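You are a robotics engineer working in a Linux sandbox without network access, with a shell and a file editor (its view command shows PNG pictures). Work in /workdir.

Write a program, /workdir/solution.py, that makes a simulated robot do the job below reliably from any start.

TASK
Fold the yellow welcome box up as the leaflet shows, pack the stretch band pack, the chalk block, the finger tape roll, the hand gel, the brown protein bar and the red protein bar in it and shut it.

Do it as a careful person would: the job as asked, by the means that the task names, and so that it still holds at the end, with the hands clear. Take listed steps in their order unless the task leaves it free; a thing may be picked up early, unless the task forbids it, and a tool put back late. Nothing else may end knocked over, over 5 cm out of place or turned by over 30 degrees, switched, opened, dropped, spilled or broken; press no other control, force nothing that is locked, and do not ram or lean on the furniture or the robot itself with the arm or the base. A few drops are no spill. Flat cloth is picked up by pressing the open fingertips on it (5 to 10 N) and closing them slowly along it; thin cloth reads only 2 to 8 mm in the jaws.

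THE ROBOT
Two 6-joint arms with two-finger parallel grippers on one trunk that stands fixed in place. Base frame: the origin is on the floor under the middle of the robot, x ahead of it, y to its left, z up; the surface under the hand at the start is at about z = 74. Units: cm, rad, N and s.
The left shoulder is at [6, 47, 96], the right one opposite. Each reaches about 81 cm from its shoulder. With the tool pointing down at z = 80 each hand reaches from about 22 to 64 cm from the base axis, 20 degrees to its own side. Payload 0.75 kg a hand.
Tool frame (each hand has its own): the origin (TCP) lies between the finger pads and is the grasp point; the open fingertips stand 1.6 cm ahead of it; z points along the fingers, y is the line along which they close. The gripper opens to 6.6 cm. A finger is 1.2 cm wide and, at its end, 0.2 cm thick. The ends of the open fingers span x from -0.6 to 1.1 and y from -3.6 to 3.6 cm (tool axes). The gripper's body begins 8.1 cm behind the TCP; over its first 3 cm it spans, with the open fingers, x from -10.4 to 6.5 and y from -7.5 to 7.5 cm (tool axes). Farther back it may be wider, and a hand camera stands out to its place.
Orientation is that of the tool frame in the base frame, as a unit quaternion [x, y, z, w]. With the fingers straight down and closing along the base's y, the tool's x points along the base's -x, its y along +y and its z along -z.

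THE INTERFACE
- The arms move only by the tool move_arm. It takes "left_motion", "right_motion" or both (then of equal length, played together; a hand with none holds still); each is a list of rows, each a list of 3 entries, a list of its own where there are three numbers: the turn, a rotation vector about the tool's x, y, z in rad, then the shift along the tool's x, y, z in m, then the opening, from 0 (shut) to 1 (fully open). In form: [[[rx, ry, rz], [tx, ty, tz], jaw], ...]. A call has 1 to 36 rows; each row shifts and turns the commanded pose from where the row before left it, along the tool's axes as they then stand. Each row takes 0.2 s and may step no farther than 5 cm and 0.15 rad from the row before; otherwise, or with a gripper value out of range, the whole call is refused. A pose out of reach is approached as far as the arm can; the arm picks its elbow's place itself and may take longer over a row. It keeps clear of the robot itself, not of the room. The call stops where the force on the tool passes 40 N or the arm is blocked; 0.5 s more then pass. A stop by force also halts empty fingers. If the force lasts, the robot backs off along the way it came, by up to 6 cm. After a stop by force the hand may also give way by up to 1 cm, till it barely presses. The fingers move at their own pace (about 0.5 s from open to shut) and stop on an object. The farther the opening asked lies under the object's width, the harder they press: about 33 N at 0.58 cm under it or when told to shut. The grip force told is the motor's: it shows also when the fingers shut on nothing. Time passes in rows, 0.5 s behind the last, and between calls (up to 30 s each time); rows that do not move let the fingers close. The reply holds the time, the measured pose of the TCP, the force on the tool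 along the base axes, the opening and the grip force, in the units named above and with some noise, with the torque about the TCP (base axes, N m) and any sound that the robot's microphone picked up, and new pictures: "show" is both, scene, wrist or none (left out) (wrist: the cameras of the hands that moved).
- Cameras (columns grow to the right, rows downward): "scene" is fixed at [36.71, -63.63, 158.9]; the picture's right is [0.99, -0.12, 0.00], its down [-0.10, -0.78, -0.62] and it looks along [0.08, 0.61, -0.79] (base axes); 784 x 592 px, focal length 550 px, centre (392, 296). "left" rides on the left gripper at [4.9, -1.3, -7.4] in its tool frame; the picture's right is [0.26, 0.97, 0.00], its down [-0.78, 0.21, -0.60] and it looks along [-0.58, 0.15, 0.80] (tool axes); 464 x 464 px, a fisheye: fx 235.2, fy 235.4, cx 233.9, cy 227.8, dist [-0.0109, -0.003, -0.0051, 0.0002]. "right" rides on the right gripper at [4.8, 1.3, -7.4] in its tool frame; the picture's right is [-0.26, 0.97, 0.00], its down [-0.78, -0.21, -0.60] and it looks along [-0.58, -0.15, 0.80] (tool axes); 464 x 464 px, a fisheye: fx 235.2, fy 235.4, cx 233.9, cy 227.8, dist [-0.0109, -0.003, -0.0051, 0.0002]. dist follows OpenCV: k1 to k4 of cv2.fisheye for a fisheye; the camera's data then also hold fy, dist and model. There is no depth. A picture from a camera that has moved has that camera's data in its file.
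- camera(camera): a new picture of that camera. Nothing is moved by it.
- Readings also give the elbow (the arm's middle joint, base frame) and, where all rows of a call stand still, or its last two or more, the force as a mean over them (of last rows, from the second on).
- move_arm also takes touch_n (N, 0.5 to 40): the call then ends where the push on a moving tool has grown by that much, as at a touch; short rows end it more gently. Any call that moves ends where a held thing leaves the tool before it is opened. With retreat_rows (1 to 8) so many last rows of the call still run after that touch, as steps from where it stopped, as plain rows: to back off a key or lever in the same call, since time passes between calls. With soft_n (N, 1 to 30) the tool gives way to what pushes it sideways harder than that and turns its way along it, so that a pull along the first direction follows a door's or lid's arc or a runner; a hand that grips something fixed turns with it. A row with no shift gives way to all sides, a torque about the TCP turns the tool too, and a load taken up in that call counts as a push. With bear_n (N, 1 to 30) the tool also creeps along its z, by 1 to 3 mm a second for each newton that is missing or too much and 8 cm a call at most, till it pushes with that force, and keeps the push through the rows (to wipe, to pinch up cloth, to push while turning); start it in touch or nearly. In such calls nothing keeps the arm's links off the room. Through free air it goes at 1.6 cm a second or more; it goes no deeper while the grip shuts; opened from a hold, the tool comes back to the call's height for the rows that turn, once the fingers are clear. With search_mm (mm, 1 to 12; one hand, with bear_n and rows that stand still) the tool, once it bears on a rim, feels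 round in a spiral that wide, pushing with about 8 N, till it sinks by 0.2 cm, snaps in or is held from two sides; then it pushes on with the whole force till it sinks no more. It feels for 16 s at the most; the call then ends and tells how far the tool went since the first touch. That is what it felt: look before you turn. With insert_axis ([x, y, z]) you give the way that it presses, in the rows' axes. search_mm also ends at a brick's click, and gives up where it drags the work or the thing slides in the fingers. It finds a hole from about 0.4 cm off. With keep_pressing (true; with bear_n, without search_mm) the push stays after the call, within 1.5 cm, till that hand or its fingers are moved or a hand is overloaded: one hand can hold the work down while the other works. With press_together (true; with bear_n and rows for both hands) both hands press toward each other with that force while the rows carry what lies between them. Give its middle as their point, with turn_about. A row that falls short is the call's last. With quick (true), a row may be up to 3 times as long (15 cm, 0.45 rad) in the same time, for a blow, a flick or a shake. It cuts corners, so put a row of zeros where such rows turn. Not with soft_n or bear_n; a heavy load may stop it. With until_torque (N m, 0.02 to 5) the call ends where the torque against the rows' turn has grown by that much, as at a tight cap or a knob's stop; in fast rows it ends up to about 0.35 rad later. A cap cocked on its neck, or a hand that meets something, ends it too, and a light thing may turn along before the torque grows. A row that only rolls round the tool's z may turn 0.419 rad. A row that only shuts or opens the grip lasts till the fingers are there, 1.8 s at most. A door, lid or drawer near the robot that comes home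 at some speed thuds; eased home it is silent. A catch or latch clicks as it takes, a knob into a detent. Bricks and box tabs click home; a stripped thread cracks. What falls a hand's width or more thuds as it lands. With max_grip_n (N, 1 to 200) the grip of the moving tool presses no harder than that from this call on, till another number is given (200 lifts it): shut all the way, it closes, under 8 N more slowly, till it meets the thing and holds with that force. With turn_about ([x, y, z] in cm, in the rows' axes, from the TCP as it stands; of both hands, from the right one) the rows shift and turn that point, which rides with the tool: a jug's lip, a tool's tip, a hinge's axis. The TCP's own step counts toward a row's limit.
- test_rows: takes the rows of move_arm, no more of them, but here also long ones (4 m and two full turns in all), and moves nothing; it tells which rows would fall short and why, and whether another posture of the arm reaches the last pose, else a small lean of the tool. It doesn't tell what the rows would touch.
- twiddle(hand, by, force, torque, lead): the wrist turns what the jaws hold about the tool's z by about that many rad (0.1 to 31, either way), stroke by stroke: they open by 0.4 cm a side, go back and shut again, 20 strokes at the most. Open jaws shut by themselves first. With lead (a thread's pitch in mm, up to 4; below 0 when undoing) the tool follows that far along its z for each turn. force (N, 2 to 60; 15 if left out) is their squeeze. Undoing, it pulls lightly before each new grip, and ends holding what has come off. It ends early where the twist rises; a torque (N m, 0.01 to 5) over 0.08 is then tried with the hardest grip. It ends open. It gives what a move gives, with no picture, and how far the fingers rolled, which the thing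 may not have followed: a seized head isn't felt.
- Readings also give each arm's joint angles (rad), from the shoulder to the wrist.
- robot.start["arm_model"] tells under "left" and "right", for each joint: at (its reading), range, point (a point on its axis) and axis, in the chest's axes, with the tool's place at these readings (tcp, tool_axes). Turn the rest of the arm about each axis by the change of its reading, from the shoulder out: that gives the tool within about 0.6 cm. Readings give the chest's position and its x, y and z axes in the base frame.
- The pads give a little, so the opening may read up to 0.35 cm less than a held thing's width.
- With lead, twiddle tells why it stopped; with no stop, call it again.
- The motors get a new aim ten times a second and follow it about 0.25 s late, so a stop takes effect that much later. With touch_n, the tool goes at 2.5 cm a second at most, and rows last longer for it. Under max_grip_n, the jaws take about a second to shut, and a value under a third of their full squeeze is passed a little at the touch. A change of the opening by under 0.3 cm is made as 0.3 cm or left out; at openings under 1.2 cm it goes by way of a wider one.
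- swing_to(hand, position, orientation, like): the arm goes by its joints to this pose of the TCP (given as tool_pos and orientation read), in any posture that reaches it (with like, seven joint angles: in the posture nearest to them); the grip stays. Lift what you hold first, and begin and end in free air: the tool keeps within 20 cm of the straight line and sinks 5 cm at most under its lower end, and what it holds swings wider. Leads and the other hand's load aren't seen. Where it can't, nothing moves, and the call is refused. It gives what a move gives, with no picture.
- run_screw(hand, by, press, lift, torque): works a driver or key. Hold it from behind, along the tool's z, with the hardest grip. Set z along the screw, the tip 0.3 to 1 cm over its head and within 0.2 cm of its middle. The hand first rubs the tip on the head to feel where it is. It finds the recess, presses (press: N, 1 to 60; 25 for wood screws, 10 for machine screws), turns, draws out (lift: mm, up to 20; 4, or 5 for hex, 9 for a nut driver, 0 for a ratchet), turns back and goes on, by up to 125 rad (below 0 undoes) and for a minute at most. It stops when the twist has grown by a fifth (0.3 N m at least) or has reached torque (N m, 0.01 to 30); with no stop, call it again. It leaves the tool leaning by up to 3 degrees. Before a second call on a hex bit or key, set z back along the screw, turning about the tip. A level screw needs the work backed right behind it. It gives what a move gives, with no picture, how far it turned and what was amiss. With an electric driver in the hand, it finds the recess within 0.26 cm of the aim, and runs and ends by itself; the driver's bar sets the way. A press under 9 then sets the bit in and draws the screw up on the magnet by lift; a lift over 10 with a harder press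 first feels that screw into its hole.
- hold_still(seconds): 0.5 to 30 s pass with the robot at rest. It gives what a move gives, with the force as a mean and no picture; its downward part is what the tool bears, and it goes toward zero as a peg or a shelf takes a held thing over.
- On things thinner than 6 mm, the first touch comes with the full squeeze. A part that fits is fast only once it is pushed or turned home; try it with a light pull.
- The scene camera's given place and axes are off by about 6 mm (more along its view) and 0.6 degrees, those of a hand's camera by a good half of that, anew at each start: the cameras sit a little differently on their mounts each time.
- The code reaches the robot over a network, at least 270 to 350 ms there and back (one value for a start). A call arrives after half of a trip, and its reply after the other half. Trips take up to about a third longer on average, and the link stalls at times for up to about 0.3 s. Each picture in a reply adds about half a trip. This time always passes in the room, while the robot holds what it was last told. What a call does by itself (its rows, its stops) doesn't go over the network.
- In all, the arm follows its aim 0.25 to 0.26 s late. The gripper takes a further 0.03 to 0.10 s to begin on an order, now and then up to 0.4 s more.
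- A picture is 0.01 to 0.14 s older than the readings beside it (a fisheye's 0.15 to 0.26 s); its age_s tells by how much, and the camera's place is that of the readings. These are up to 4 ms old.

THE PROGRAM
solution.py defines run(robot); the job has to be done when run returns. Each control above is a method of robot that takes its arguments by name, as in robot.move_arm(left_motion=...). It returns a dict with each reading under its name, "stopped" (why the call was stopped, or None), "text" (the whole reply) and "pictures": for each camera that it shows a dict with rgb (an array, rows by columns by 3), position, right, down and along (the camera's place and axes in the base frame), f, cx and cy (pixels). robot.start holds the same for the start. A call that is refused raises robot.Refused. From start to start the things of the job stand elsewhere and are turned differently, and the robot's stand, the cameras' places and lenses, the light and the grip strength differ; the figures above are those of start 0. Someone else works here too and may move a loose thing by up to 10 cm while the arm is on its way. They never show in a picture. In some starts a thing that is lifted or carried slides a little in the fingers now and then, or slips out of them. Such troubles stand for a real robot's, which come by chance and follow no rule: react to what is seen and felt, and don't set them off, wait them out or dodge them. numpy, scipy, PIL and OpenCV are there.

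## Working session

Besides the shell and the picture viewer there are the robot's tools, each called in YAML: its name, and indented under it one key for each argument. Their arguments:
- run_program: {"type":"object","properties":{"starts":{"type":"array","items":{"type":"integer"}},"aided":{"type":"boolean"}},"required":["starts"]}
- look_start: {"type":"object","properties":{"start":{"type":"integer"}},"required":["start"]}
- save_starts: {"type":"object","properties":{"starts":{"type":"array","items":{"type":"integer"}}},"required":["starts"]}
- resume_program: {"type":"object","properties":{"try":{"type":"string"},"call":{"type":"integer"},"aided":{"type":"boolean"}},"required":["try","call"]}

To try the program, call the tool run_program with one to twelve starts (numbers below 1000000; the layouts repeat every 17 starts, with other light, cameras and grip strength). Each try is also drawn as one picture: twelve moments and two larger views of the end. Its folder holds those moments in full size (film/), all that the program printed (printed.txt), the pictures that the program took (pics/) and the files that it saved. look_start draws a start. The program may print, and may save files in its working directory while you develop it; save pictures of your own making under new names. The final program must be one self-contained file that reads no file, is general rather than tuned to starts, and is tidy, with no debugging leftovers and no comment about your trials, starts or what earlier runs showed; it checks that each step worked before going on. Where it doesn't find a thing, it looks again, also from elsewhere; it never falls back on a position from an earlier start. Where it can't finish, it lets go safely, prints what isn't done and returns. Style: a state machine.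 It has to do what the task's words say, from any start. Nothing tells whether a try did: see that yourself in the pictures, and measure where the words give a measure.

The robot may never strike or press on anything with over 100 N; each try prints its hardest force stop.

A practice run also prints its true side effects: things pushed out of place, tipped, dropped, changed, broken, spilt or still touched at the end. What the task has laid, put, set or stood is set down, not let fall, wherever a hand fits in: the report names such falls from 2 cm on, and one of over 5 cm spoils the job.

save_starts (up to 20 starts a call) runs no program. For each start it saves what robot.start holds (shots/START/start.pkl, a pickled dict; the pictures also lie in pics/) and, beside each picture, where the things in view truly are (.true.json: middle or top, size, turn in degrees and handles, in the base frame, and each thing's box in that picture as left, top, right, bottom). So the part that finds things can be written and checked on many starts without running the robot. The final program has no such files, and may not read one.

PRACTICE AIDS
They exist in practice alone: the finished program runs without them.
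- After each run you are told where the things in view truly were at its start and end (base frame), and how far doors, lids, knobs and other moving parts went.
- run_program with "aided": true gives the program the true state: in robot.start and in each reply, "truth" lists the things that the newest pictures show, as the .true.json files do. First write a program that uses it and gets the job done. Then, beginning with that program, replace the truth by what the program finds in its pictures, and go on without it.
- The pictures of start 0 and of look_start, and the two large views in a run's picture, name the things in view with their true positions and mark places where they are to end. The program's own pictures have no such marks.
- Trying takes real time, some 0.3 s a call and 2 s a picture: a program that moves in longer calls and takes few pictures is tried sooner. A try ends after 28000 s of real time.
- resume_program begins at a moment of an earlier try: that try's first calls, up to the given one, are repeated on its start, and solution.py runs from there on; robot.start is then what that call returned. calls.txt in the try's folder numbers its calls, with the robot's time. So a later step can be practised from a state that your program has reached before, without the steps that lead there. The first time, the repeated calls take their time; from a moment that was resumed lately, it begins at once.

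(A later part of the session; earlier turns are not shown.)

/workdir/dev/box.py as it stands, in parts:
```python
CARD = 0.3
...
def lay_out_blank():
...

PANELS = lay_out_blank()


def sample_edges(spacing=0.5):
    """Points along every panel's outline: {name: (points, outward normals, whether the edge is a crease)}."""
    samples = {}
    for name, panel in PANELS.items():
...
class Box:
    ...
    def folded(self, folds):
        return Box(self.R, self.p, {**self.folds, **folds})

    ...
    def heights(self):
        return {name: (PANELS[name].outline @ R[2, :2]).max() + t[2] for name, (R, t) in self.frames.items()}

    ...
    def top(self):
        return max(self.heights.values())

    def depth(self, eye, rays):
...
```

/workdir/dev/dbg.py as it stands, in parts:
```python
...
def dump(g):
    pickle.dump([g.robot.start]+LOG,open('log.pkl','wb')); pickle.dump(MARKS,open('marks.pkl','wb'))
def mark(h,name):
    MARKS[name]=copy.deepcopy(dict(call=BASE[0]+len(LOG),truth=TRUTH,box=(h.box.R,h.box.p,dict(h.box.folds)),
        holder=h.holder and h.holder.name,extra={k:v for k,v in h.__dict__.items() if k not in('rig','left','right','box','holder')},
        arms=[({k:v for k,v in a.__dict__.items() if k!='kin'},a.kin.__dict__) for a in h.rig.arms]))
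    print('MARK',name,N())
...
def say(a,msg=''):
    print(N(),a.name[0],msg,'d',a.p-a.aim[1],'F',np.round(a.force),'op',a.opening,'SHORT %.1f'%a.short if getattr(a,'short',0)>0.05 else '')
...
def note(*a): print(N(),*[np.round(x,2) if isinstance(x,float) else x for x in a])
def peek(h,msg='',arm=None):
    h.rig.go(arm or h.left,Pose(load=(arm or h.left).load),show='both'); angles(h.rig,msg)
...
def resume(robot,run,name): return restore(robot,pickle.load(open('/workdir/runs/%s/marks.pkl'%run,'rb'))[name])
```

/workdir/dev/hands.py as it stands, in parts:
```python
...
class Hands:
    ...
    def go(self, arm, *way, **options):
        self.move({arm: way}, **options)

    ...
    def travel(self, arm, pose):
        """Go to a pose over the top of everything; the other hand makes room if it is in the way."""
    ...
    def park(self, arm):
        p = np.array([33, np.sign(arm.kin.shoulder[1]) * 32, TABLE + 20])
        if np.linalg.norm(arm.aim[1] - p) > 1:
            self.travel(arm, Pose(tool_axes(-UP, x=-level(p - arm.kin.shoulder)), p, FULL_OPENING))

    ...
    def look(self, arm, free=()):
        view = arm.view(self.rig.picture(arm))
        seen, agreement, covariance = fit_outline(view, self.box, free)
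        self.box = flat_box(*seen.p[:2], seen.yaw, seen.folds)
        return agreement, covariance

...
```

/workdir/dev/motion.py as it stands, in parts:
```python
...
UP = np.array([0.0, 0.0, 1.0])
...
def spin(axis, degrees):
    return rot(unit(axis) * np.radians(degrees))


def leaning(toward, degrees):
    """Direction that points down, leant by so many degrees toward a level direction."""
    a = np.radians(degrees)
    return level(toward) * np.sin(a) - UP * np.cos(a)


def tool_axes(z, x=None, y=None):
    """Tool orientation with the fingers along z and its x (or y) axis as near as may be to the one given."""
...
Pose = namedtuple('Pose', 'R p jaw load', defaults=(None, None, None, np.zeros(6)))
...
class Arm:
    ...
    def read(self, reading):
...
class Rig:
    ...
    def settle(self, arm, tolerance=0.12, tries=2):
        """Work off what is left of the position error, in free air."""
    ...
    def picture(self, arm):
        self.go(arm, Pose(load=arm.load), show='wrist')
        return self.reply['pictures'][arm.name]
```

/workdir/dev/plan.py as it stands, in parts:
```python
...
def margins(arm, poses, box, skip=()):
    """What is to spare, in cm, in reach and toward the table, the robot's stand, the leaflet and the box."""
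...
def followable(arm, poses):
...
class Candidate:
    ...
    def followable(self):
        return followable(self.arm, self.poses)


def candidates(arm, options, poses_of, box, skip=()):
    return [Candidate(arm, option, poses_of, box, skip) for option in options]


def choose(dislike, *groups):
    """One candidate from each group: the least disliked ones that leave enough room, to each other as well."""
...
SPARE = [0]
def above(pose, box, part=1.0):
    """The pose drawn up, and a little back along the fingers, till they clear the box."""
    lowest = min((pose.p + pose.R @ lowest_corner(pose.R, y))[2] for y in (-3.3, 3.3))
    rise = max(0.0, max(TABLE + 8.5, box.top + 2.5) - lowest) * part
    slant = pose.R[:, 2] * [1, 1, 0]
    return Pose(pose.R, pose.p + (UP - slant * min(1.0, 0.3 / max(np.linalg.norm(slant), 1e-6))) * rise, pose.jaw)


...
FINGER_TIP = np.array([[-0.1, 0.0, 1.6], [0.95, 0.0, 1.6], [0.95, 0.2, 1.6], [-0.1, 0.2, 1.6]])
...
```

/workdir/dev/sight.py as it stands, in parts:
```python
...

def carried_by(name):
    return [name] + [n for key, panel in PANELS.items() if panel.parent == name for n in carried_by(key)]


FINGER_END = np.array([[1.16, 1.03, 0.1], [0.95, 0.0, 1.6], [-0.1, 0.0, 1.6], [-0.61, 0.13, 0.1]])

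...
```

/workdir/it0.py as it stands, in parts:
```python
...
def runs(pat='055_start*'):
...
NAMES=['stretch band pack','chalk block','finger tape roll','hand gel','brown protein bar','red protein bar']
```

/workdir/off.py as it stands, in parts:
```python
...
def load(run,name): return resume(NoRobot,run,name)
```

```bash
cd /workdir && cat dev/hands.py
```

```text
DIG = 15.0
HOLD = 31.0


class Hands:
    """What the two hands can do to the card."""

    def __init__(self, robot):
        self.rig = Rig(robot)
        self.left, self.right = self.rig.arms
        self.box = None
        self.holder = None
        self.firmness = HOLD

    def other(self, arm):
        return self.right if arm is self.left else self.left

    def move(self, ways, **options):
        if not self.rig.move(ways, **options):
            raise Setback('an arm was stopped')

    def go(self, arm, *way, **options):
        self.move({arm: way}, **options)

    def note_folds(self, folds):
        self.box = self.box.folded(folds)

    def lift(self, arm):
        if arm is self.holder:
            self.holder = None
        self.rig.go(arm, Pose(), above(Pose(*arm.aim, arm.jaw), self.box))
        if arm.lost:
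            self.rig.swing(arm, arm.R, arm.p + UP * 1.5)

    def travel(self, arm, pose):
        """Go to a pose over the top of everything; the other hand makes room if it is in the way."""
        if arm.lost or arm is self.holder:
            self.lift(arm)
        start, goal = above(Pose(*arm.aim, arm.jaw), self.box), above(pose, self.box)
        q0, q1 = arm.kin.inverse(start.R, start.p, arm.q)[0], arm.kin.solve(goal.R, goal.p)[0]
        stages = np.linspace(0, 1, 3 + int(np.abs(q1 - q0).max() / 0.27))[1:-1]
        way = [start] + [above(Pose(*arm.kin.forward(q0 + (q1 - q0) * t), pose.jaw), self.box) for t in stages] + [goal, pose]
        other = self.other(arm)
        if gap_between(balls(arm, way[1:]), balls(other, [Pose(*other.aim, other.jaw)])) < 0.7:
            note('conflict', arm.name)
            self.park(other)
        self.go(arm, *way, turn=0.14)

    def park(self, arm):
        p = np.array([33, np.sign(arm.kin.shoulder[1]) * 32, TABLE + 20])
        if np.linalg.norm(arm.aim[1] - p) > 1:
            self.travel(arm, Pose(tool_axes(-UP, x=-level(p - arm.kin.shoulder)), p, FULL_OPENING))

    def calibrate(self):
        sightings = []
        for arm in self.rig.arms:
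            self.park(self.other(arm))
            side, shots = np.sign(arm.kin.shoulder[1]), []
            for (u, v, z), lean, bank, roll in (((0, 5, 15), 10, 0, 0), ((-8, 2, 11), 0, 15, 60),
                                                ((6, 8, 12), 30, -15, -50), ((8, -6, 11), 35, 10, 30)):
                p = self.box(u, v * side - 6, z)
                away = level(p - arm.kin.shoulder)
                R = spin(away, bank * side) @ tool_axes(leaning(away, lean), x=-away) @ spin(UP, roll * side)
                self.travel(arm, Pose(R, p, FULL_OPENING))
                picture = self.rig.picture(arm)
                shots.append((View(picture), arm.told[0], arm.q_now, find_mount(picture, arm)))
            arm.camera_shift = np.median([mount for *_, mount in shots if mount is not None], 0)
            for view, R, q, _ in shots:
                view.eye = view.eye + R @ arm.camera_shift
                seen, agreement, covariance = fit_outline(view, self.box, spread=LOOSE)
                if agreement > 0.7:
                    sightings.append((arm, q, seen, covariance))
        self.box = calibrate(self.rig.arms, sightings, self.box)
        self.rig.take(self.rig.reply)
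        for arm in self.rig.arms:
            arm.rebase()

    def look(self, arm, free=()):
        view = arm.view(self.rig.picture(arm))
        seen, agreement, covariance = fit_outline(view, self.box, free)
        self.box = flat_box(*seen.p[:2], seen.yaw, seen.folds)
        return agreement, covariance

    def survey(self, arm, u, v, free=()):
        """Look down at a place of the box."""
        def poses(lean):
            away = level(self.box(u, v) - arm.kin.shoulder)
            return [Pose(tool_axes(leaning(away, lean), x=-away), self.box(u, v, 13) + away * 4, FULL_OPENING)]
        option = choose(lambda lean: lean / 100, candidates(arm, product(range(10, 60, 5)), poses, self.box))
        self.travel(arm, poses(*option)[0])
        return self.look(arm, free)

    def pressing(self, arm, point, lean, roll, bank=0.0, force=0.0):
        away = level(point - arm.kin.shoulder)
        return touching(spin(away, bank) @ tool_axes(leaning(away, lean), x=-away) @ spin(UP, roll), point, force=-UP * force)

    def drag(self, goal, spots):
        """Slide the card to a goal with a fingertip of each hand on it, at spots {arm: (u, v)}."""
        start = self.box
        turn = (goal.yaw - start.yaw + 180) % 360 - 180
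        stages = [flat_box(*(start.p + (goal.p - start.p) * t)[:2], start.yaw + turn * t, start.folds)
                  for t in np.linspace(0, 1, 9)]
        ways = {}
        for arm, spot in spots.items():
            def poses(lean, roll, stage=start):
                return [self.pressing(arm, stage(*spot, CARD), lean, roll)]
            option = choose(lambda lean, roll: lean / 200 - min(0, margins(arm, poses(lean, roll, goal), goal).min() - 1),
                            candidates(arm, product(range(10, 50, 5), (-30, 0, 30)), poses, start))
            first = poses(*option)[0]
            pull = unit(goal(*spot) - start(*spot)) * 2.2
            ways[arm] = [first] + [touching(first.R, stage(*spot, CARD - 0.1), force=pull * (k > 0) - UP * 5)
                                   for k, stage in enumerate(stages)]
            self.travel(arm, raised(first, 1.0))
        done = self.rig.move({arm: way[:2] for arm, way in ways.items()}, step=0.6)
        done = done and self.rig.move({arm: way[2:] for arm, way in ways.items()}, step=2.0)
        self.box = stages[-1] if done else start
        self.rig.move({arm: [raised(Pose(arm.aim[0], arm.p, 0.0), 1.0), above(Pose(arm.aim[0], arm.p, 0.0), self.box)] for arm in ways})

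    def set_to_work(self, arm, options, poses, skip, dislike, panel, unease, later=None):
        """Bring a hand over the start of its work, and press a flat panel down with the other where unease(point) is least."""
        other = self.other(arm)
        corners = PANELS[panel].outline
        spots = product(*[np.linspace(low + 1.9, high - 1.9, 8)
                          for low, high in zip(corners.min(0), corners.max(0))])
        points = [self.box(*spot, CARD) for spot in spots]
        works = [work for work in candidates(arm, options, lambda *o: poses(*o, count=6), self.box, skip) if work.spare > TOO_TIGHT]
        works = sorted(works, key=lambda work: dislike(*work.option) - min(work.spare, ENOUGH))[:24]
        uneases = {(work.option, k): unease(point, *work.option) for work in works for k, point in enumerate(points)}
        likely = sorted(range(len(points)), key=lambda k: min((uneases[work.option, k] for work in works), default=0)
                        + max(0, np.linalg.norm((points[k] - other.kin.shoulder)[:2]) - 67) / 3)[:21]

        def hold(k, lean, roll, bank, force=0.0):
            return self.pressing(other, points[k] - UP * 0.1 * (force > 0), lean, roll, bank, force)

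        def cost(*values):
            option, (k, lean, roll, bank) = values[:-4], values[-4:]
            return dislike(*option) + uneases[option, k] + lean / 200 + abs(roll) / 500 + abs(bank) / 100
        holds = candidates(other, product(likely, range(10, 48, 6), range(-90, 91, 30), (-15, 0, 15)), lambda *o: [hold(*o, self.firmness)], later or self.box)
        values = choose(cost, works, holds)
        option, grip = values[:-4], values[-4:]
        note('work', arm.name, option, 'hold', (points[grip[0]] - self.box.p) @ self.box.R, grip[1:], SPARE[0], uneases[tuple(option), grip[0]])
        self.travel(arm, above(poses(*option, count=6)[0], self.box))
        self.travel(other, raised(hold(*grip), 0.8))
        self.go(other, hold(*grip), hold(*grip, force=self.firmness - 9), step=0.5, rest=1)
        self.go(other, hold(*grip, force=self.firmness - 9 + np.clip(self.firmness - np.linalg.norm(other.force), -5, 10)))
        self.holder = other
        return option

    def trace(self, arm, way, msg, n=4, **options):
        for k in range(0, len(way), n):
            self.go(arm, *way[k:k + n], show='both' if VERBOSE else None, **options)
            if VERBOSE:
                say(arm, msg); angles(self.rig)

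    def start_flap(self, arm, name, along, tilt, lean, flip, width, jaw, thrust):
        """Raise a flat flap by friction, with a fingertip pushed hard against its edge, till the crease takes a set.

        Gives how far from its expected place the edge was felt, or None if the finger slipped off."""
        hinge, holder = Hinge(self.box, name), self.holder
        R, outer = hinge.tool(arm, -tilt, lean, flip)

        def pose(angle, push, outside=0.0, down=0.0):
            force = hinge.radial(angle + 90) * hinge.torque(angle, 0) / width * (push > 0) - hinge.radial(angle) * push - UP * down
            return touching(R, hinge.point(along, width + outside, angle, CARD / 2), jaw, outer, force)
        self.go(arm, raised(pose(0, 0, 1.2), 0.7))
        self.go(arm, pose(0, 0, 1.2, 3), pose(0, 5, -0.15, 3), step=0.7, rest=1)
        miss = arm.p - pose(0, 0).p
        felt = miss - hinge.axis * (miss @ hinge.axis)
        note('felt', felt @ hinge.out, felt[2])
        hinge.middle = hinge.middle + felt
        holding = Pose(load=holder.load)
        bracing = Pose(load=holding.load + np.r_[hinge.out * thrust * 0.3, 0, 0, 0])
        self.move({arm: [pose(0, 0, 0.5, 3), pose(0, 0, 0.5, DIG), pose(0, thrust, 0, DIG)], holder: [holding] * 3 + [bracing]}, step=0.7)
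        say(arm, 'dug'); say(holder)
        self.go(arm, *[pose(angle, thrust) for angle in (4, 14, 25, 36)], step=1.2, show='wrist')
        say(arm, 'started'); angles(self.rig)
        slipped = (arm.aim[1] - arm.p) @ hinge.radial(36) > 1.1
        self.move({arm: [pose(22, thrust / 2), pose(12, 0, 1.2)], holder: [holding]}, step=0.8)
        if slipped:
            return None
        self.note_folds({name: np.degrees(0.9 / width)})
        return felt

    def sweep_poses(self, arm, name, peak, along, tilt, lean, flip, width, jaw, count):
        """Poses in which the outer finger's pad gets under a flap's raised edge and takes it over to a peak angle."""
        hinge, rest = Hinge(self.box, name), self.box.folds[name]
        R, outer = hinge.tool(arm, -tilt, lean, flip)
        flush = 88 - tilt
        first = min(width * np.sin(np.radians(min(rest, 90))), 1.7)
        poses = []
        for angle in np.linspace(rest, peak, count):
            depth = max(first, np.interp(angle, (30, flush), (0.0, 1.7)))
            tip = hinge.point(along, width, angle, CARD / 2) - hinge.radial(max(angle, flush)) * depth
            push = hinge.radial(angle + 90) * hinge.torque(angle, rest) / (width - depth * (angle > flush))
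            thrust = -hinge.radial(angle) * np.interp(angle, (30, 60), (4, 0)) - UP * 3 * (tip[2] < TABLE + 0.3)
            poses.append(touching(R, tip, jaw, outer, push + thrust))
        return [Pose(R, poses[0].p + hinge.out * 1.2, jaw, poses[0].load * [0, 0, 1, 0, 0, 0])] + poses

    def fold_flap(self, arm, name, alongs, panel, peak, width=None, press=0.0, dwell=0.0, jaw=FULL_OPENING, slant=10):
        """Fold a flap about its level hinge to a peak angle, from which it springs back part of the way."""
        width = width or PANELS[name].width
        hinge = Hinge(self.box, name)

        def poses(*option, count):
            return self.sweep_poses(arm, name, peak, *option, width, jaw, count)

        def unease(point, along, *_):
            edge, lift = hinge.point(along, width, 0), hinge.torque(90, 0) / width
            centre = ((point * HOLD - edge * lift) / (HOLD - lift) - self.box.p) @ self.box.R
            tipping = (PANELS[panel].normals @ centre[:2] - PANELS[panel].offsets).max()
            return abs((point - edge) @ hinge.axis) / 12 + max(0, tipping + 0.7)
        option = self.set_to_work(arm, product(alongs, (slant, 15), range(0, 46, 5), (1, -1)), poses, carried_by(name),
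                                  lambda along, tilt, lean, flip: alongs.index(along) / 10 + abs(tilt - slant) / 20 + lean / 100 - flip / 10,
                                  panel, unease)
        for thrust in (10.0, 13.0, 16.0):
            self.look(arm)
            felt = self.start_flap(arm, name, *option, width, jaw, thrust) if self.box.folds[name] < 3 else np.zeros(3)
            if felt is not None:
                break
            self.lift(arm)
        else:
            raise Setback(f'the finger slips off the {name}')
        way = [pose._replace(p=pose.p + felt) for pose in poses(*option, count=15)]
        self.go(arm, way[0], step=1.5)
        self.trace(arm, way[1:], 'sweep', n=5, step=0.8)
        if press:
            self.go(arm, Pose(load=arm.load * (1 + press / np.linalg.norm(arm.load[:3]))), show='wrist'); angles(self.rig, 'pressed')
        if dwell:
            self.rig.take(self.rig.robot.hold_still(seconds=dwell))
        self.note_folds({name: max(self.box.folds[name], rest_after(peak))})
        back = poses(*option, count=5)[:0:-1]
        self.go(arm, *[raised(pose, 0.3) for pose in back], step=1.5)
        self.lift(arm)

    def ear_poses(self, arm, name, angles, lean, flip):
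        """Poses in which the jaws hold an ear by its top edge as it goes round its upright hinge."""
        hinge = Hinge(self.box.folded({PANELS[name].parent: 88}), name)
        z = leaning(hinge.middle - arm.kin.shoulder, lean)
        return [with_tip_at(tool_axes(z, y=hinge.radial(angle + 90) * flip), 0.0, 0, hinge.point(0, 3.6, angle) + UP * 1.1)
                for angle in angles]

    def turn_ear(self, arm, name, peak):
        rest = self.box.folds[name]

        def poses(lean, flip, count):
            way = self.ear_poses(arm, name, np.linspace(rest, peak, count), lean, flip)
            return [way[0]._replace(jaw=4.5)] + way
        option = self.set_to_work(arm, product(range(0, 16, 5), (-1, 1)), poses, carried_by(PANELS[name].parent),
                                  lambda lean, flip: lean / 12, 'base', lambda point, *_: np.linalg.norm((point - self.box.p)[:2]) / 20)
        self.look(arm)
        way = poses(*option, count=13)
        self.go(arm, way[0], step=2)
        self.go(arm, way[1], rest=3, max_grip_n=20)
        say(arm, 'gripped')
        self.trace(arm, way[2:], 'ear', n=6, step=1.0)
        self.rig.take(self.rig.robot.hold_still(seconds=DWELL))
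        self.note_folds({name: rest_after(peak)})
        back = self.ear_poses(arm, name, np.linspace(peak, rest_after(peak), 6), *option)
        self.go(arm, *back, back[-1]._replace(jaw=3.0), rest=2, step=1.5, max_grip_n=200)
        self.lift(arm)

    def roll_poses(self, arm, along, lean, count, last=243):
        """Poses in which the inner finger stands the front wall up and rolls the inner wall over, the outer one behind the wall."""
        front = Hinge(self.box, 'front')
        rest = self.box.folds['front']
        poses = []
        for total in np.linspace(rest - 8, last, count):
            box = self.box.folded({'front': min(total, 91), 'rim': np.clip(total - 91, 0, 90), 'inner': max(total - 181, 0)})
            hinge, angle = Hinge(box, 'inner'), box.folds['inner']
            R, outer = front.tool(arm, -np.interp(total, (45, 110), (30, 0)), lean)
            point, push = hinge.point(along, 3.7, angle, CARD / 2), hinge.radial(angle + 90)
            tip = tip_against(R, -outer, point, push, hinge.radial(angle), 1.6 * (total < 130))
            span = (front.middle - tip) @ front.out + np.interp(total, (170, 215), (1.3, 0.25))
            force = -front.out * np.interp(total, (rest, 91, 110, 150, 190), (0, 3, 4, 2, 0)) \
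                - UP * np.interp(total, (91, 120, 180, 205), (0, 6, 8, 10))
            poses.append(with_tip_at(R, np.clip(span, 0, FULL_OPENING), -outer, tip, force))
        return poses

    def roll_front(self, arm):
        option = self.set_to_work(arm, product((0, -2, 2), range(0, 31, 5)), lambda *o, count: self.roll_poses(arm, *o, count + 3, 190),
                                  carried_by('front'), lambda along, lean: abs(along) / 10 + lean / 100,
                                  'base', lambda point, *_: abs((point - self.box.p) @ self.box.R[:, 0]) / 8)
        self.look(arm)
        way = self.roll_poses(arm, *option, 25)
        self.go(arm, way[0])
        self.go(arm, *way[1:19], step=0.9, show='both'); angles(self.rig)
        self.lift(self.other(arm))
        self.trace(arm, way[19:], 'roll', n=3, step=0.9)
        self.squeeze_front(arm)

    def squeeze_front(self, arm):
        """With the jaws astride the front wall: bring the inner wall upright and draw its tabs into their slots."""
        hinge = Hinge(self.box, 'front')
        arm.rebase()
        tip = arm.p + arm.R[:, 2] * 1.6
        p = arm.p + hinge.out * ((hinge.middle - tip) @ hinge.out - 0.33) + UP * (TABLE + 1.4 - tip[2])
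        self.go(arm, Pose(p=p, jaw=0.0), rest=4, step=0.3, show='wrist')
        say(arm, 'squeezed'); angles(self.rig)
        arm.rebase()
        self.rig.go(arm, Pose(load=np.r_[-UP * 30, 0, 0, 0]), rest=2, show='wrist')
        say(arm, 'drawn'); angles(self.rig)
        self.rig.go(arm, Pose(), Pose(jaw=FULL_OPENING), rest=1)
        self.note_folds({name: 90.0 for name in ('front', 'rim', 'inner', 'near side', 'far side', 'near front ear', 'far front ear')})
        self.lift(arm)

    def press_rim(self, arm):
        def poses(lean, force=0.0):
            R = tool_axes(leaning(-self.box.R[:, 1], lean), x=self.box.R[:, 1])
            return [touching(R, self.box(0, 8.05, 5.85), force=-UP * force)]
        option = choose(lambda lean: lean / 10, candidates(arm, product(range(0, 30, 5)), poses, self.box, carried_by('front')))
        self.travel(arm, raised(poses(*option)[0], 0.9))
        self.look(arm)
        self.go(arm, raised(poses(*option)[0], 0.8))
        self.rig.settle(arm)
        self.rig.go(arm, *poses(*option), *poses(*option, force=22.0), step=0.5, rest=1)
        self.lift(arm)

    def pinch_poses(self, arm, angles, along, lean):
        """Poses in which the jaws hold the tuck flap as the lid and back wall rise by these angles."""
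        poses = []
        for angle in angles:
            lid = min(angle * 0.6, 17)
            box = self.box.folded({'back': angle - lid * 0.75, 'lid': lid})
            R, _ = Hinge(self.box, 'lid').tool(arm, angle + box.folds['tuck'] - 90, lean)
            poses.append(with_tip_at(R, 0.0, 0, Hinge(box, 'tuck').point(along, 2.6, box.folds['tuck'])))
        return poses

    def raise_back(self, arm):
        """Lift the lid by its tuck flap till a finger fits under it, then push it on till the back wall stands."""
        states = [(8, 0, 1.5), (18, 2, 2), (30, 5, 2.5), (45, 8, 3.5), (60, 10, 6), (75, 12, 8), (88, 13, 8), (90, 17, 8)]

        def pinch(along, lean, count):
            way = self.pinch_poses(arm, np.linspace(0, 60, count), along, lean)
            return [way[0]._replace(jaw=5.0)] + way
        option = self.set_to_work(arm, product((0, 3), range(0, 31, 10)), pinch, carried_by('back'), lambda along, lean: along / 10 + lean / 100,
                                  'base', lambda point, *_: np.linalg.norm((point - self.box(0, 3))[:2]) / 8,
                                  self.box.folded({'back': 90, 'lid': 22}))
        self.look(arm)
        way = pinch(*option, count=9)
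        self.go(arm, way[0]._replace(p=way[0].p - way[0].R[:, 2] * 4), way[0], step=2)
        self.go(arm, way[1], rest=3, max_grip_n=20)
        self.trace(arm, way[2:], 'pinch', n=8, step=1.5)
        self.go(arm, *way[8:3:-1], way[4]._replace(jaw=5.0), rest=2, max_grip_n=200)
        self.note_folds({'back': 18, 'lid': 0})
        self.lift(arm)
        way = self.lid_poses(arm, states, 0, 46)
        behind = Pose(way[0].R, way[0].p - self.box.R[:, 1] * 6, 0.0)
        self.travel(arm, behind)
        self.trace(arm, way, 'push', n=4, step=1.5)
        self.rig.take(self.rig.robot.hold_still(seconds=3))
        self.note_folds({'back': 55, 'lid': 3})
        self.go(arm, *way[:2:-1], Pose(p=way[3].p - self.box.R[:, 1] * 6), step=2.5)

    def place(self, x, y, yaw, spots, slack=1.0):
        for _ in range(3):
            self.survey(self.right, 0, -14)
            if np.linalg.norm(self.box.p[:2] - [x, y]) < slack and abs(self.box.yaw - yaw) < 2.5 * slack:
                return
            self.drag(flat_box(x, y, yaw, self.box.folds), spots)

    def brace_pose(self, arm, end, lean, along, height):
        """The pose in which the open fingertips touch the front (1) or back (-1) wall from outside."""
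        outward = self.box.R[:, 1] * end
        R = tool_axes(leaning(-outward, lean), x=outward)
        return Pose(R, self.box(along, end * 8.8, height) - R @ np.array([-0.1, 0, 1.6]), FULL_OPENING)

    def lid_poses(self, arm, states, along, lean):
        """Poses in which the shut fingers push on the lid's outside, for back wall and lid angles and depths from its edge."""
        away = level(level(self.box(-along, -10) - arm.kin.shoulder) + self.box.R[:, 1])
        poses = []
        for back, lid, depth in states:
            R = tool_axes(leaning(away, np.interp(back + lid, (40, 120), (35, lean))), x=-away)
            hinge = Hinge(self.box.folded({'back': back}), 'lid')
            point, push = hinge.point(along, hinge.width - depth, lid, CARD / 2), hinge.radial(lid + 90)
            tips = [tip_against(R, finger, point, push, hinge.radial(lid), depth) for finger in (-1, 1)]
            poses.append(with_tip_at(R, 0.0, 0, min(tips, key=lambda tip: tip @ push), push * 1.0))
        return poses

    def corner_pose(self, arm, lid, tuck, along, lean, push=0.0, hover=0.0):
        """The pose in which one fingertip lies on the lid and the other on the tuck flap, astride their crease."""
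        box = self.box.folded({'back': 90, 'lid': lid})
        hinge = Hinge(box, 'tuck')
        upper, lower = hinge.point(along, -2.6, 0, CARD / 2 + hover), hinge.point(along, 2.6, tuck, CARD / 2)
        across = unit(upper - lower)
        R = tool_axes(np.cross(across, hinge.axis), x=-self.box.R[:, 0])
        R = R @ spin(V, -lean)
        force = hinge.radial(tuck + 90) * push + hinge.up * 1.0
        return Pose(R, (upper + lower) / 2 - R @ lowest_corner(R), np.linalg.norm(upper - lower), np.r_[force, 0, 0, 0])
```

```bash
cd /workdir && cat it0.py t2.py off.py dev/e8.py dev/e9.py mont.py; ls runs | tail -12; ls runs/055_start18 runs/055_start18/pics | head -40
```

```text
exec(open('/workdir/off.py').read())
import glob
def runs(pat='055_start*'):
    for d in sorted(glob.glob('/workdir/runs/'+pat)):
        log=pickle.load(open(d+'/log.pkl','rb')); M=pickle.load(open(d+'/marks.pkl','rb'))
        if 'end' not in M: continue
        h=restore(NoRobot,M['end']); T={}
        for e in log: T.update({t['name']:t for t in e.get('truth',[])})
        views=[]
        for e in log:
            if 'left' in e.get('pictures',{}) and 'cal' in e:
                h.left.read(e); views.append(h.left.view(e['pictures']['left']))
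        yield d[-7:],h,T,views,View(log[-1]['pictures']['scene'])
NAMES=['stretch band pack','chalk block','finger tape roll','hand gel','brown protein bar','red protein bar']
exec(open('/workdir/it0.py').read())
ims=[]
for d,h,T,views,scene in runs():
    v=views[-3]; lg=np.log(cv2.GaussianBlur(v.rgb.astype(np.float32),(0,0),0.8)+4)
    g=np.stack(np.meshgrid(np.arange(28,62),np.arange(18,38),[74.]),-1).reshape(1,-1,3)
    px=v.project(g); ref=np.median(v.sample(lg,px)[0][v.shows(px)[0]],0)
    print(d,'table',np.exp(ref))
    row=[]
    for n in NAMES:
        t=T[n]; L,W,H=t['size']; R=spin(UP,t['yaw'])
        v=min(views[-3:],key=lambda v:np.linalg.norm(v.eye[:2]-t['centre'][:2]+[3,0])); lg=np.log(cv2.GaussianBlur(v.rgb.astype(np.float32),(0,0),0.8)+4)
        g=np.stack(np.meshgrid(np.linspace(-7,7,210),np.linspace(4.5,-4.5,135),[0]),-1)[:,:,0]; P=g@R.T+[*t['centre'][:2],74+H]
        im=v.sample(v.rgb,v.project(P)).copy(); cv2.rectangle(im,(int(104.5-L*7.5),int(67-W*7.5)),(int(104.5+L*7.5),int(67+W*7.5)),(255,0,255),1); row.append(im)
        c=v.sample(lg,v.project(P))[(abs(g[...,0])<L*.42)&(abs(g[...,1])<W*.42)]-ref
        print('  %-18s'%n,'r-g',np.percentile(c[:,0]-c[:,1],[15,50,85]),'b-g',np.percentile(c[:,2]-c[:,1],[15,50,85]),'g',np.percentile(c[:,1],[15,50,85]))
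    ims.append(np.hstack(row))
cv2.imwrite('v/a.png',np.vstack(ims)[...,::-1])
# offline: load the built solution and a marked state, without a robot
import sys
exec(open('/workdir/solution.py').read())
class NoRobot: start={}
def load(run,name): return resume(NoRobot,run,name)
def run(robot):
    h=Hands(robot); g=h.rig; L,R=g.arms
    try:
        T=[t for t in robot.start['truth'] if t['name']=='yellow welcome box'][0]
        h.box=flat_box(*T['centre'][:2],T['yaw']+180)
        h.calibrate()
        h.park(R)
        for x,y,z,lean in ((37,29,16,0),(50,29,16,10),(60,28,14,20)):
            p=np.array([x,y,TABLE+z]); away=level(p-L.kin.shoulder)
            h.travel(L,Pose(tool_axes(leaning(away,lean),x=-away),p,6.6)); g.picture(L)
        h.go(L,Pose(p=[28,50,104]),show='scene')
        mark(h,'end')
    finally: dump(g)
def run(robot):
    h=resume(robot,'052_start0','near wing'); g=h.rig; L,R=g.arms
    try:
        h.lift(L); h.park(L)
        h.place(41,3.5,0,{L:(0,1),R:(0,-22)},1.3); mark(h,'placed')
        h.firmness=16
        h.raise_back(R); h.lift(L); h.park(R); peek(h,'',L); mark(h,'back up')
    finally: dump(g)
import sys,cv2,numpy as np,glob,os
def mont(files,cols,out='v/a.png',w=None,gam=1.0):
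    ims=[]
    for f in files:
        im=cv2.imread(f)
        if w: im=cv2.resize(im,(w,int(im.shape[0]*w/im.shape[1])),interpolation=cv2.INTER_AREA)
        im=(255*(im/255.)**gam).astype(np.uint8)
        cv2.putText(im,os.path.basename(f)[:-4],(4,14),0,0.5,(255,255,255),1)
        ims.append(im)
    H=max(i.shape[0] for i in ims); W=max(i.shape[1] for i in ims)
    ims=[np.pad(i,((0,H-i.shape[0]),(0,W-i.shape[1]),(0,0))) for i in ims]
    while len(ims)%cols: ims.append(np.zeros_like(ims[0]))
    cv2.imwrite(out,np.vstack([np.hstack(ims[k:k+cols]) for k in range(0,len(ims),cols)]))
if __name__=='__main__':
    d=sorted(glob.glob('runs/%s*'%sys.argv[1]))[-1]; cols=int(sys.argv[2]); w=int(sys.argv[3]) or None
    fs=[]
    for a in sys.argv[4:]:
        fs+=sorted(glob.glob(d+'/'+(a if '/' in a else 'pics/'+a)+'*.png'))
    mont(fs,cols,w=w,gam=0.8)
049_start0
050_start0
051_start0
052_start0
053_start0
054_start0
055_start18
055_start20
055_start22
055_start24
055_start28
055_start31
runs/055_start18:
calls.txt
film
film.png
log.pkl
marks.pkl
pics
printed.txt
solution.py

runs/055_start18/pics:
000_left.json
000_left.png
000_right.json
000_right.png
000_scene.json
000_scene.png
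009_left.json
009_left.png
011_left.json
011_left.png
015_left.json
015_left.png
018_left.json
018_left.png
022_right.json
022_right.png
025_right.json
025_right.png
028_right.json
028_right.png
031_right.json
031_right.png
035_left.json
035_left.png
038_left.json
038_left.png
041_left.json
041_left.png
042_scene.json
```

View /workdir/start0/pics/000_scene.png

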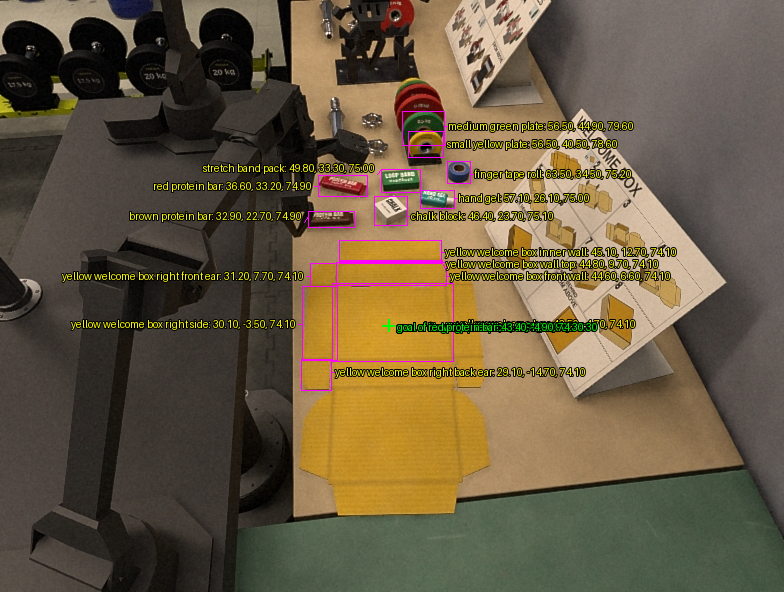

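```bash
cd /workdir && ls runs/055_start*/pics/*left.png | awk -F/ '{print $2,$4}' | tail -42 | tr '\n' ' '; python3 - <<'E'
exec(open('/workdir/it0.py').read())
ims=[]
for d,h,T,views,scene in runs():
    ims.append(np.hstack([v.rgb for v in views[-3:]]))
    print(d,[ (n[:5],T[n]['centre'],T[n]['yaw'],T[n]['size']) for n in NAMES][:6])
cv2.imwrite('v/a.png',np.vstack(ims[:3])[...,::-1])
E
```

```text
055_start18 015_left.png 055_start18 018_left.png 055_start18 035_left.png 055_start18 038_left.png 055_start18 041_left.png 055_start20 000_left.png 055_start20 009_left.png 055_start20 011_left.png 055_start20 015_left.png 055_start20 018_left.png 055_start20 035_left.png 055_start20 038_left.png 055_start20 040_left.png 055_start22 000_left.png 055_start22 009_left.png 055_start22 011_left.png 055_start22 015_left.png 055_start22 018_left.png 055_start22 036_left.png 055_start22 038_left.png 055_start22 041_left.png 055_start24 000_left.png 055_start24 009_left.png 055_start24 011_left.png 055_start24 015_left.png 055_start24 018_left.png 055_start28 000_left.png 055_start28 009_left.png 055_start28 011_left.png 055_start28 015_left.png 055_start28 018_left.png 055_start28 035_left.png 055_start28 038_left.png 055_start28 040_left.png 055_start31 000_left.png 055_start31 009_left.png 055_start31 011_left.png 055_start31 015_left.png 055_start31 018_left.png 055_start31 035_left.png 055_start31 038_left.png 055_start31 041_left.png start18 [('stret', [46.1, 37.8, 75.0], -4.0, [8.2, 4.6, 2.1]), ('chalk', [45.5, 25.7, 75.1], -115.0, [5.2, 5.2, 2.3]), ('finge', [57.6, 28.9, 75.2], -113.0, [4.9, 4.9, 2.4]), ('hand ', [54.5, 21.0, 75.0], 3.0, [7.4, 3.4, 2.0]), ('brown', [34.0, 22.1, 74.9], 14.0, [10.8, 3.2, 1.8]), ('red p', [34.3, 32.2, 74.9], -16.0, [10.8, 3.2, 1.8])]
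start20 [('stret', [48.2, 34.0, 75.0], -4.0, [8.2, 4.6, 2.1]), ('chalk', [46.3, 25.7, 75.1], -90.0, [5.2, 5.2, 2.3]), ('finge', [58.4, 33.1, 75.2], -111.0, [4.9, 4.9, 2.4]), ('hand ', [54.7, 25.3, 75.0], 11.0, [7.4, 3.4, 2.0]), ('brown', [35.7, 26.8, 74.9], 11.0, [10.8, 3.2, 1.8]), ('red p', [36.2, 33.7, 74.9], -3.0, [10.8, 3.2, 1.8])]
start22 [('stret', [46.5, 35.3, 75.0], 10.0, [8.2, 4.6, 2.1]), ('chalk', [46.5, 26.7, 75.1], -87.0, [5.2, 5.2, 2.3]), ('finge', [61.1, 31.6, 75.2], -87.0, [4.9, 4.9, 2.4]), ('hand ', [58.2, 21.5, 75.0], -4.0, [7.4, 3.4, 2.0]), ('brown', [35.2, 24.2, 74.9], 15.0, [10.8, 3.2, 1.8]), ('red p', [34.9, 33.4, 74.9], 27.0, [10.8, 3.2, 1.8])]
start28 [('stret', [49.1, 32.9, 75.0], 14.0, [8.2, 4.6, 2.1]), ('chalk', [47.5, 22.2, 75.1], -65.0, [5.2, 5.2, 2.3]), ('finge', [59.7, 35.1, 75.2], -83.0, [4.9, 4.9, 2.4]), ('hand ', [57.9, 25.6, 75.0], 10.0, [7.4, 3.4, 2.0]), ('brown', [33.8, 22.7, 74.9], 10.0, [10.8, 3.2, 1.8]), ('red p', [34.6, 33.3, 74.9], 13.0, [10.8, 3.2, 1.8])]
start31 [('stret', [45.8, 32.7, 75.0], -11.0, [8.2, 4.6, 2.1]), ('chalk', [45.2, 23.0, 75.1], -72.0, [5.2, 5.2, 2.3]), ('finge', [58.2, 30.2, 75.2], -73.0, [4.9, 4.9, 2.4]), ('hand ', [61.4, 20.6, 75.0], -16.0, [7.4, 3.4, 2.0]), ('brown', [33.4, 24.6, 74.9], 20.0, [10.8, 3.2, 1.8]), ('red p', [33.3, 34.0, 74.9], 11.0, [10.8, 3.2, 1.8])]
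```

View /workdir/v/a.png

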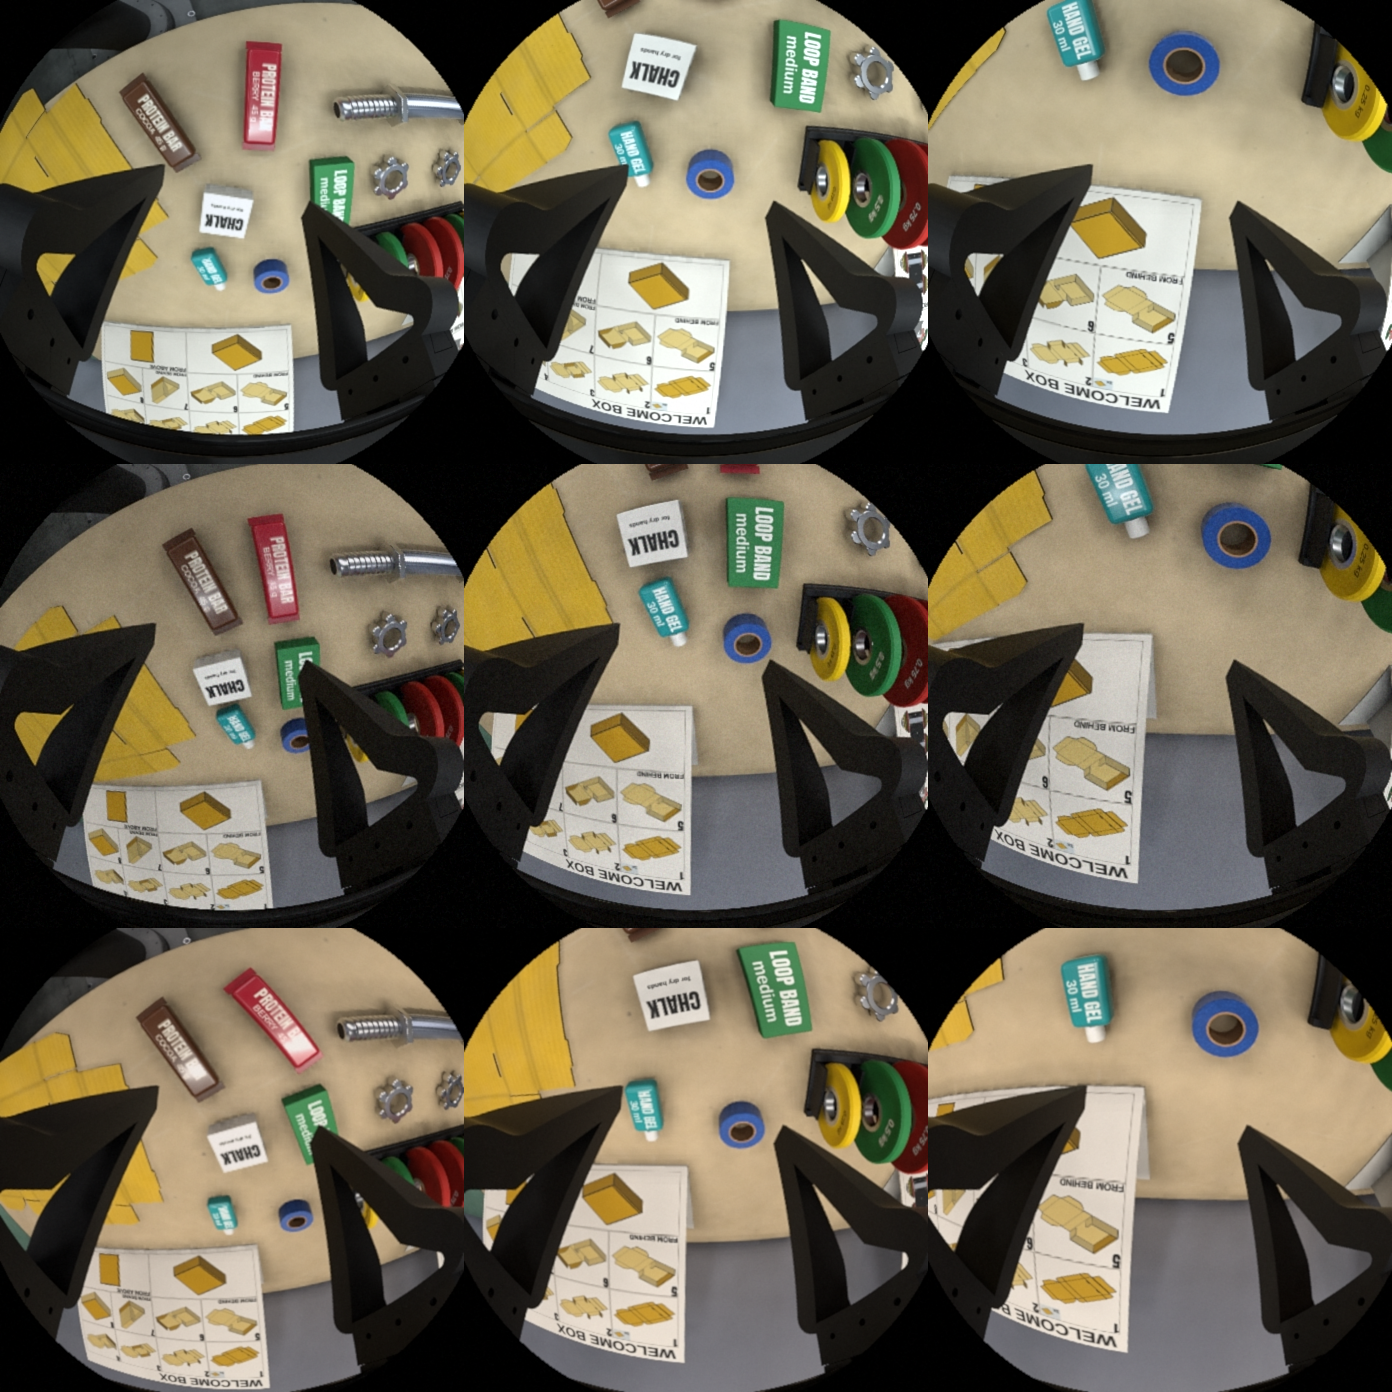

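```bash
cd /workdir && cat > dev/things.py <<'E'


Thing = namedtuple('Thing', 'name size squeeze symmetry slot')
Lying = namedtuple('Lying', 'p heading')
THINGS = [Thing('stretch band pack', (8.2, 4.6, 2.1), 9, 180, (-3.0, -3.4, 0.0, 0)),
          Thing('chalk block', (5.2, 5.2, 2.3), 9, 90, (5.0, -2.9, 0.0, 0)),
          Thing('finger tape roll', (4.9, 4.9, 2.4), 7, 15, (-4.6, 2.9, 0.0, -90)),
          Thing('hand gel', (5.7, 3.4, 2.0), 7, 180, (3.7, 2.9, 0.0, 0)),
          Thing('brown protein bar', (10.8, 3.2, 1.8), 4, 180, (0.5, -3.1, 2.25, 0)),
          Thing('red protein bar', (10.8, 3.2, 1.8), 4, 180, (-0.3, 2.6, 2.3, 0))]


def slot_in(box, thing):
    u, v, z, heading = thing.slot
    return Lying(box(u, v, CARD + z), box.yaw + heading)


def grasp_pose(lying, turn, lean, jaw):
    """The jaws across a thing, their tips just over what it lies on, leant along it."""
    ahead = spin(UP, lying.heading + turn) @ U
    R = tool_axes(leaning(ahead, lean), x=-ahead)
    return Pose(R, lying.p + UP * 0.65 - R @ FINGER_TIP.mean(0) * 1.0 + R[:, 1] * FINGER_TIP.mean(0)[1], jaw)
E
python3 - <<'E'
import re
s=open('/workdir/dev/box.py').read()
s=s.replace('''        return max(self.heights.values())
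''','''        """The height that a hand has to pass over; a raised lid is gone round instead."""
        lid = carried_by('back') if self.folds['back'] > 35 and self.folds['lid'] < 45 else ()
        return max(height for name, height in self.heights.items() if name not in lid)
''')
s=s.replace('''PANELS = lay_out_blank()
''','''PANELS = lay_out_blank()


def carried_by(name):
    return [name] + [n for key, panel in PANELS.items() if panel.parent == name for n in carried_by(key)]
''')
open('/workdir/dev/box.py','w').write(s)
s=open('/workdir/dev/sight.py').read()
s=s.replace('''def carried_by(name):
    return [name] + [n for key, panel in PANELS.items() if panel.parent == name for n in carried_by(key)]


''','')
open('/workdir/dev/sight.py','w').write(s)
E
cat > dev/e9.py <<'E'
def true_lying(thing):
    t=TRUTH[thing.name]; p=np.array([*t['centre'][:2],t['centre'][2]-t['size'][2]/2])
    if 'gel' in thing.name: p=p-spin(UP,t['yaw'])@U*0.85
    return Lying(p,t['yaw'])
def pack(h,arm,thing):
    g=h.rig; lying=true_lying(thing); W=thing.size[1]
    def poses(turn,flip,lean):
        return [grasp_pose(lying,turn,lean,min(W+1.8,6.6)),grasp_pose(slot_in(h.box,thing),flip,lean,W+0.6)]
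    def dislike(turn,flip,lean):
        d=(lying.heading+turn+180)%360-180
        return abs(lean-10)/40+abs(d+(45 if 'tape' in thing.name else 0))/90+flip/180
    o=choose(dislike,candidates(arm,product(range(0,360,thing.symmetry),(0,180),range(-20,31,5)),poses,h.box))
    note(thing.name,o,SPARE[0])
    pick,put=poses(*o)
    h.travel(arm,above(pick,h.box)); g.picture(arm)
    lying=true_lying(thing); pick,put=poses(*o)
    h.go(arm,above(pick,h.box,0.3)); g.settle(arm)
    h.go(arm,pick,step=1.2); say(arm,'down')
    h.go(arm,Pose(jaw=0.0),rest=3,max_grip_n=thing.squeeze); say(arm,'grip %.1f'%g.reply['left_gripper_force'])
    h.travel(arm,above(put,h.box)._replace(jaw=0.0)); h.look(arm)
    pick,put=poses(*o)
    h.go(arm,above(put,h.box,0.4)._replace(jaw=0.0)); g.settle(arm)
    h.go(arm,put._replace(jaw=0.0),step=0.8,show='wrist'); say(arm,'put'); t=TRUTH[thing.name]; print('   ',(np.array(t['centre'])-h.box.p)@h.box.R,t['yaw'],t.get('tilt'))
    g.go(arm,Pose(jaw=arm.opening+0.7),rest=1); say(arm,'open')
    h.go(arm,above(put,h.box)._replace(jaw=None),Pose(jaw=6.6),step=2,show='wrist',max_grip_n=200); t=TRUTH[thing.name]; print('   ',(np.array(t['centre'])-h.box.p)@h.box.R,t['yaw'],t.get('tilt'))
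def run(robot):
    h=resume(robot,'054_start0','back up'); g=h.rig; L,R=g.arms
    try:
        h.box=h.box.folded({'back':50,'lid':0})
        h.look(L)
        for thing in THINGS:
            pack(h,L,thing)
        h.park(L); peek(h,'',L); mark(h,'packed')
    finally: dump(g)
E
./mk.sh motion.py box.py sight.py plan.py things.py hands.py dbg.py e9.py
python3 - <<'E'
exec(open('/workdir/off.py').read())
h=load('054_start0','back up'); print(h.box.p,h.box.yaw,dict(h.box.folds),h.box.top); L=h.left
for thing in THINGS:
    lying=true_lying(thing); W=thing.size[1]
    for lean in (0,10,15,20,25):
        P=[grasp_pose(lying,0,lean,min(W+1.8,6.6)),grasp_pose(slot_in(h.box,thing),0,lean,W+0.6)]
        print(thing.name[:8],lean,margins(L,P[:1],h.box),margins(L,P[1:],h.box),followable(L,P))
E
```

```text
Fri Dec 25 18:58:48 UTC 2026
[41.33  3.73 74.  ] 0.4838704141100644 {'base': 0.0, 'front': 89.5, 'rim': 91.6, 'inner': 87.7, 'back': 55, 'lid': 3, 'tuck': 68.1, 'near side': 89.4, 'near wing': 91.8, 'near tab': 0.0, 'near front ear': 89.6, 'near back ear': 88.2, 'far side': 89.4, 'far wing': 92.5, 'far tab': 0.0, 'far front ear': 89.6, 'far back ear': 87.5} 79.79976293367119
stretch  0 [ 9.02  4.1  23.33  8.44 12.72] [ 1.5   4.45 11.92 19.98  0.56] True
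stretch  10 [11.53  4.09 21.67 11.15 13.04] [ 2.93  4.44 10.23 22.69  0.25] True
stretch  15 [12.75  4.03 20.92 12.53 13.14] [ 3.59  4.38  9.48 24.08  0.05] True
stretch  20 [13.93  3.93 20.21 13.92 13.07] [ 4.2   4.28  8.77 25.47 -0.17] True
stretch  25 [15.06  3.78 19.56 15.31 12.98] [ 4.75  4.13  8.12 26.85 -0.4 ] True
chalk bl 0 [ 8.54  4.1  19.3  14.92  4.5 ] [-1.66  4.45 16.65 11.99 -0.16] False
chalk bl 10 [10.69  4.09 18.5  15.56  6.02] [ 0.02  4.44 16.84 14.7   0.1 ] False
chalk bl 15 [11.72  4.03 18.09 15.75  6.66] [ 0.81  4.38 17.06 16.08  0.19] True
chalk bl 20 [12.7   3.93 17.69 15.91  7.22] [ 1.55  4.28 16.76 17.47  0.25] True
chalk bl 25 [13.62  3.78 17.31 16.06  7.69] [ 2.24  4.13 16.12 18.86  0.28] True
finger t 0 [ 0.1   4.15 28.01 -2.45 12.94] [ 5.67  4.45  8.93 24.33  0.1 ] False
finger t 10 [ 1.29  4.14 28.37 -1.97 14.89] [ 7.75  4.44  8.9  24.31  0.1 ] True
finger t 15 [ 1.83  4.08 28.33 -1.79 16.17] [ 8.74  4.38  8.87 24.27  0.08] True
finger t 20 [ 2.32  3.98 28.17 -1.7  17.44] [ 9.69  4.28  8.84 24.21  0.05] True
finger t 25 [ 2.75  3.83 27.91 -1.62 18.68] [10.58  4.13  8.8  24.12  0.03] True
hand gel 0 [ 3.08  4.15 26.43  2.47  6.32] [ 1.95  4.45 18.56 13.33 -0.11] True
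hand gel 10 [ 5.71  4.14 26.05  5.04  6.58] [ 3.73  4.44 16.88 16.04 -0.11] True
hand gel 15 [ 7.    4.08 25.68  6.35  6.84] [ 4.56  4.38 16.12 17.43 -0.13] True
hand gel 20 [ 8.26  3.98 25.21  7.66  7.16] [ 5.35  4.28 15.42 18.82 -0.16] True
hand gel 25 [ 9.48  3.83 24.36  8.97  7.54] [ 6.09  4.13 14.77 20.21 -0.19] True
brown pr 0 [15.83  4.15  6.46 25.36  3.2 ] [ 0.18  6.7  15.68 17.16  3.46] True
brown pr 10 [17.82  4.14  4.78 28.07  2.61] [ 1.74  6.69 13.9  19.87  3.74] True
brown pr 15 [18.76  4.08  4.02 29.45  2.41] [ 2.47  6.63 13.08 21.25  3.53] True
brown pr 20 [19.63  3.98  3.32 30.84  2.48] [ 3.15  6.53 12.31 22.64  3.29] True
brown pr 25 [20.42  3.83  2.67 32.23  2.77] [ 3.79  6.38 11.63 24.03  2.85] True
red prot 0 [17.64  4.15 10.53 22.4  13.54] [ 3.63  6.75 14.86 18.02  1.41] True
red prot 10 [20.27  4.14  9.   24.91 13.95] [ 5.29  6.74 13.07 20.73  1.41] True
red prot 15 [21.56  4.08  8.31 26.18 14.21] [ 6.07  6.68 12.24 22.12  1.4 ] False
red prot 20 [22.82  3.98  7.67 27.46 14.51] [ 6.81  6.58 11.47 23.51  1.38] False
red prot 25 [24.02  3.83  7.07 28.74 14.84] [ 7.5   6.43 10.78 24.89  1.36] False
```

```bash
cd /workdir && sed -i 's/^def run(robot):$/FAR_LIMIT=69\ndef run(robot):/' dev/e9.py && ./mk.sh motion.py box.py sight.py plan.py things.py hands.py dbg.py e9.py
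```

```text
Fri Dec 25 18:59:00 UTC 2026
```

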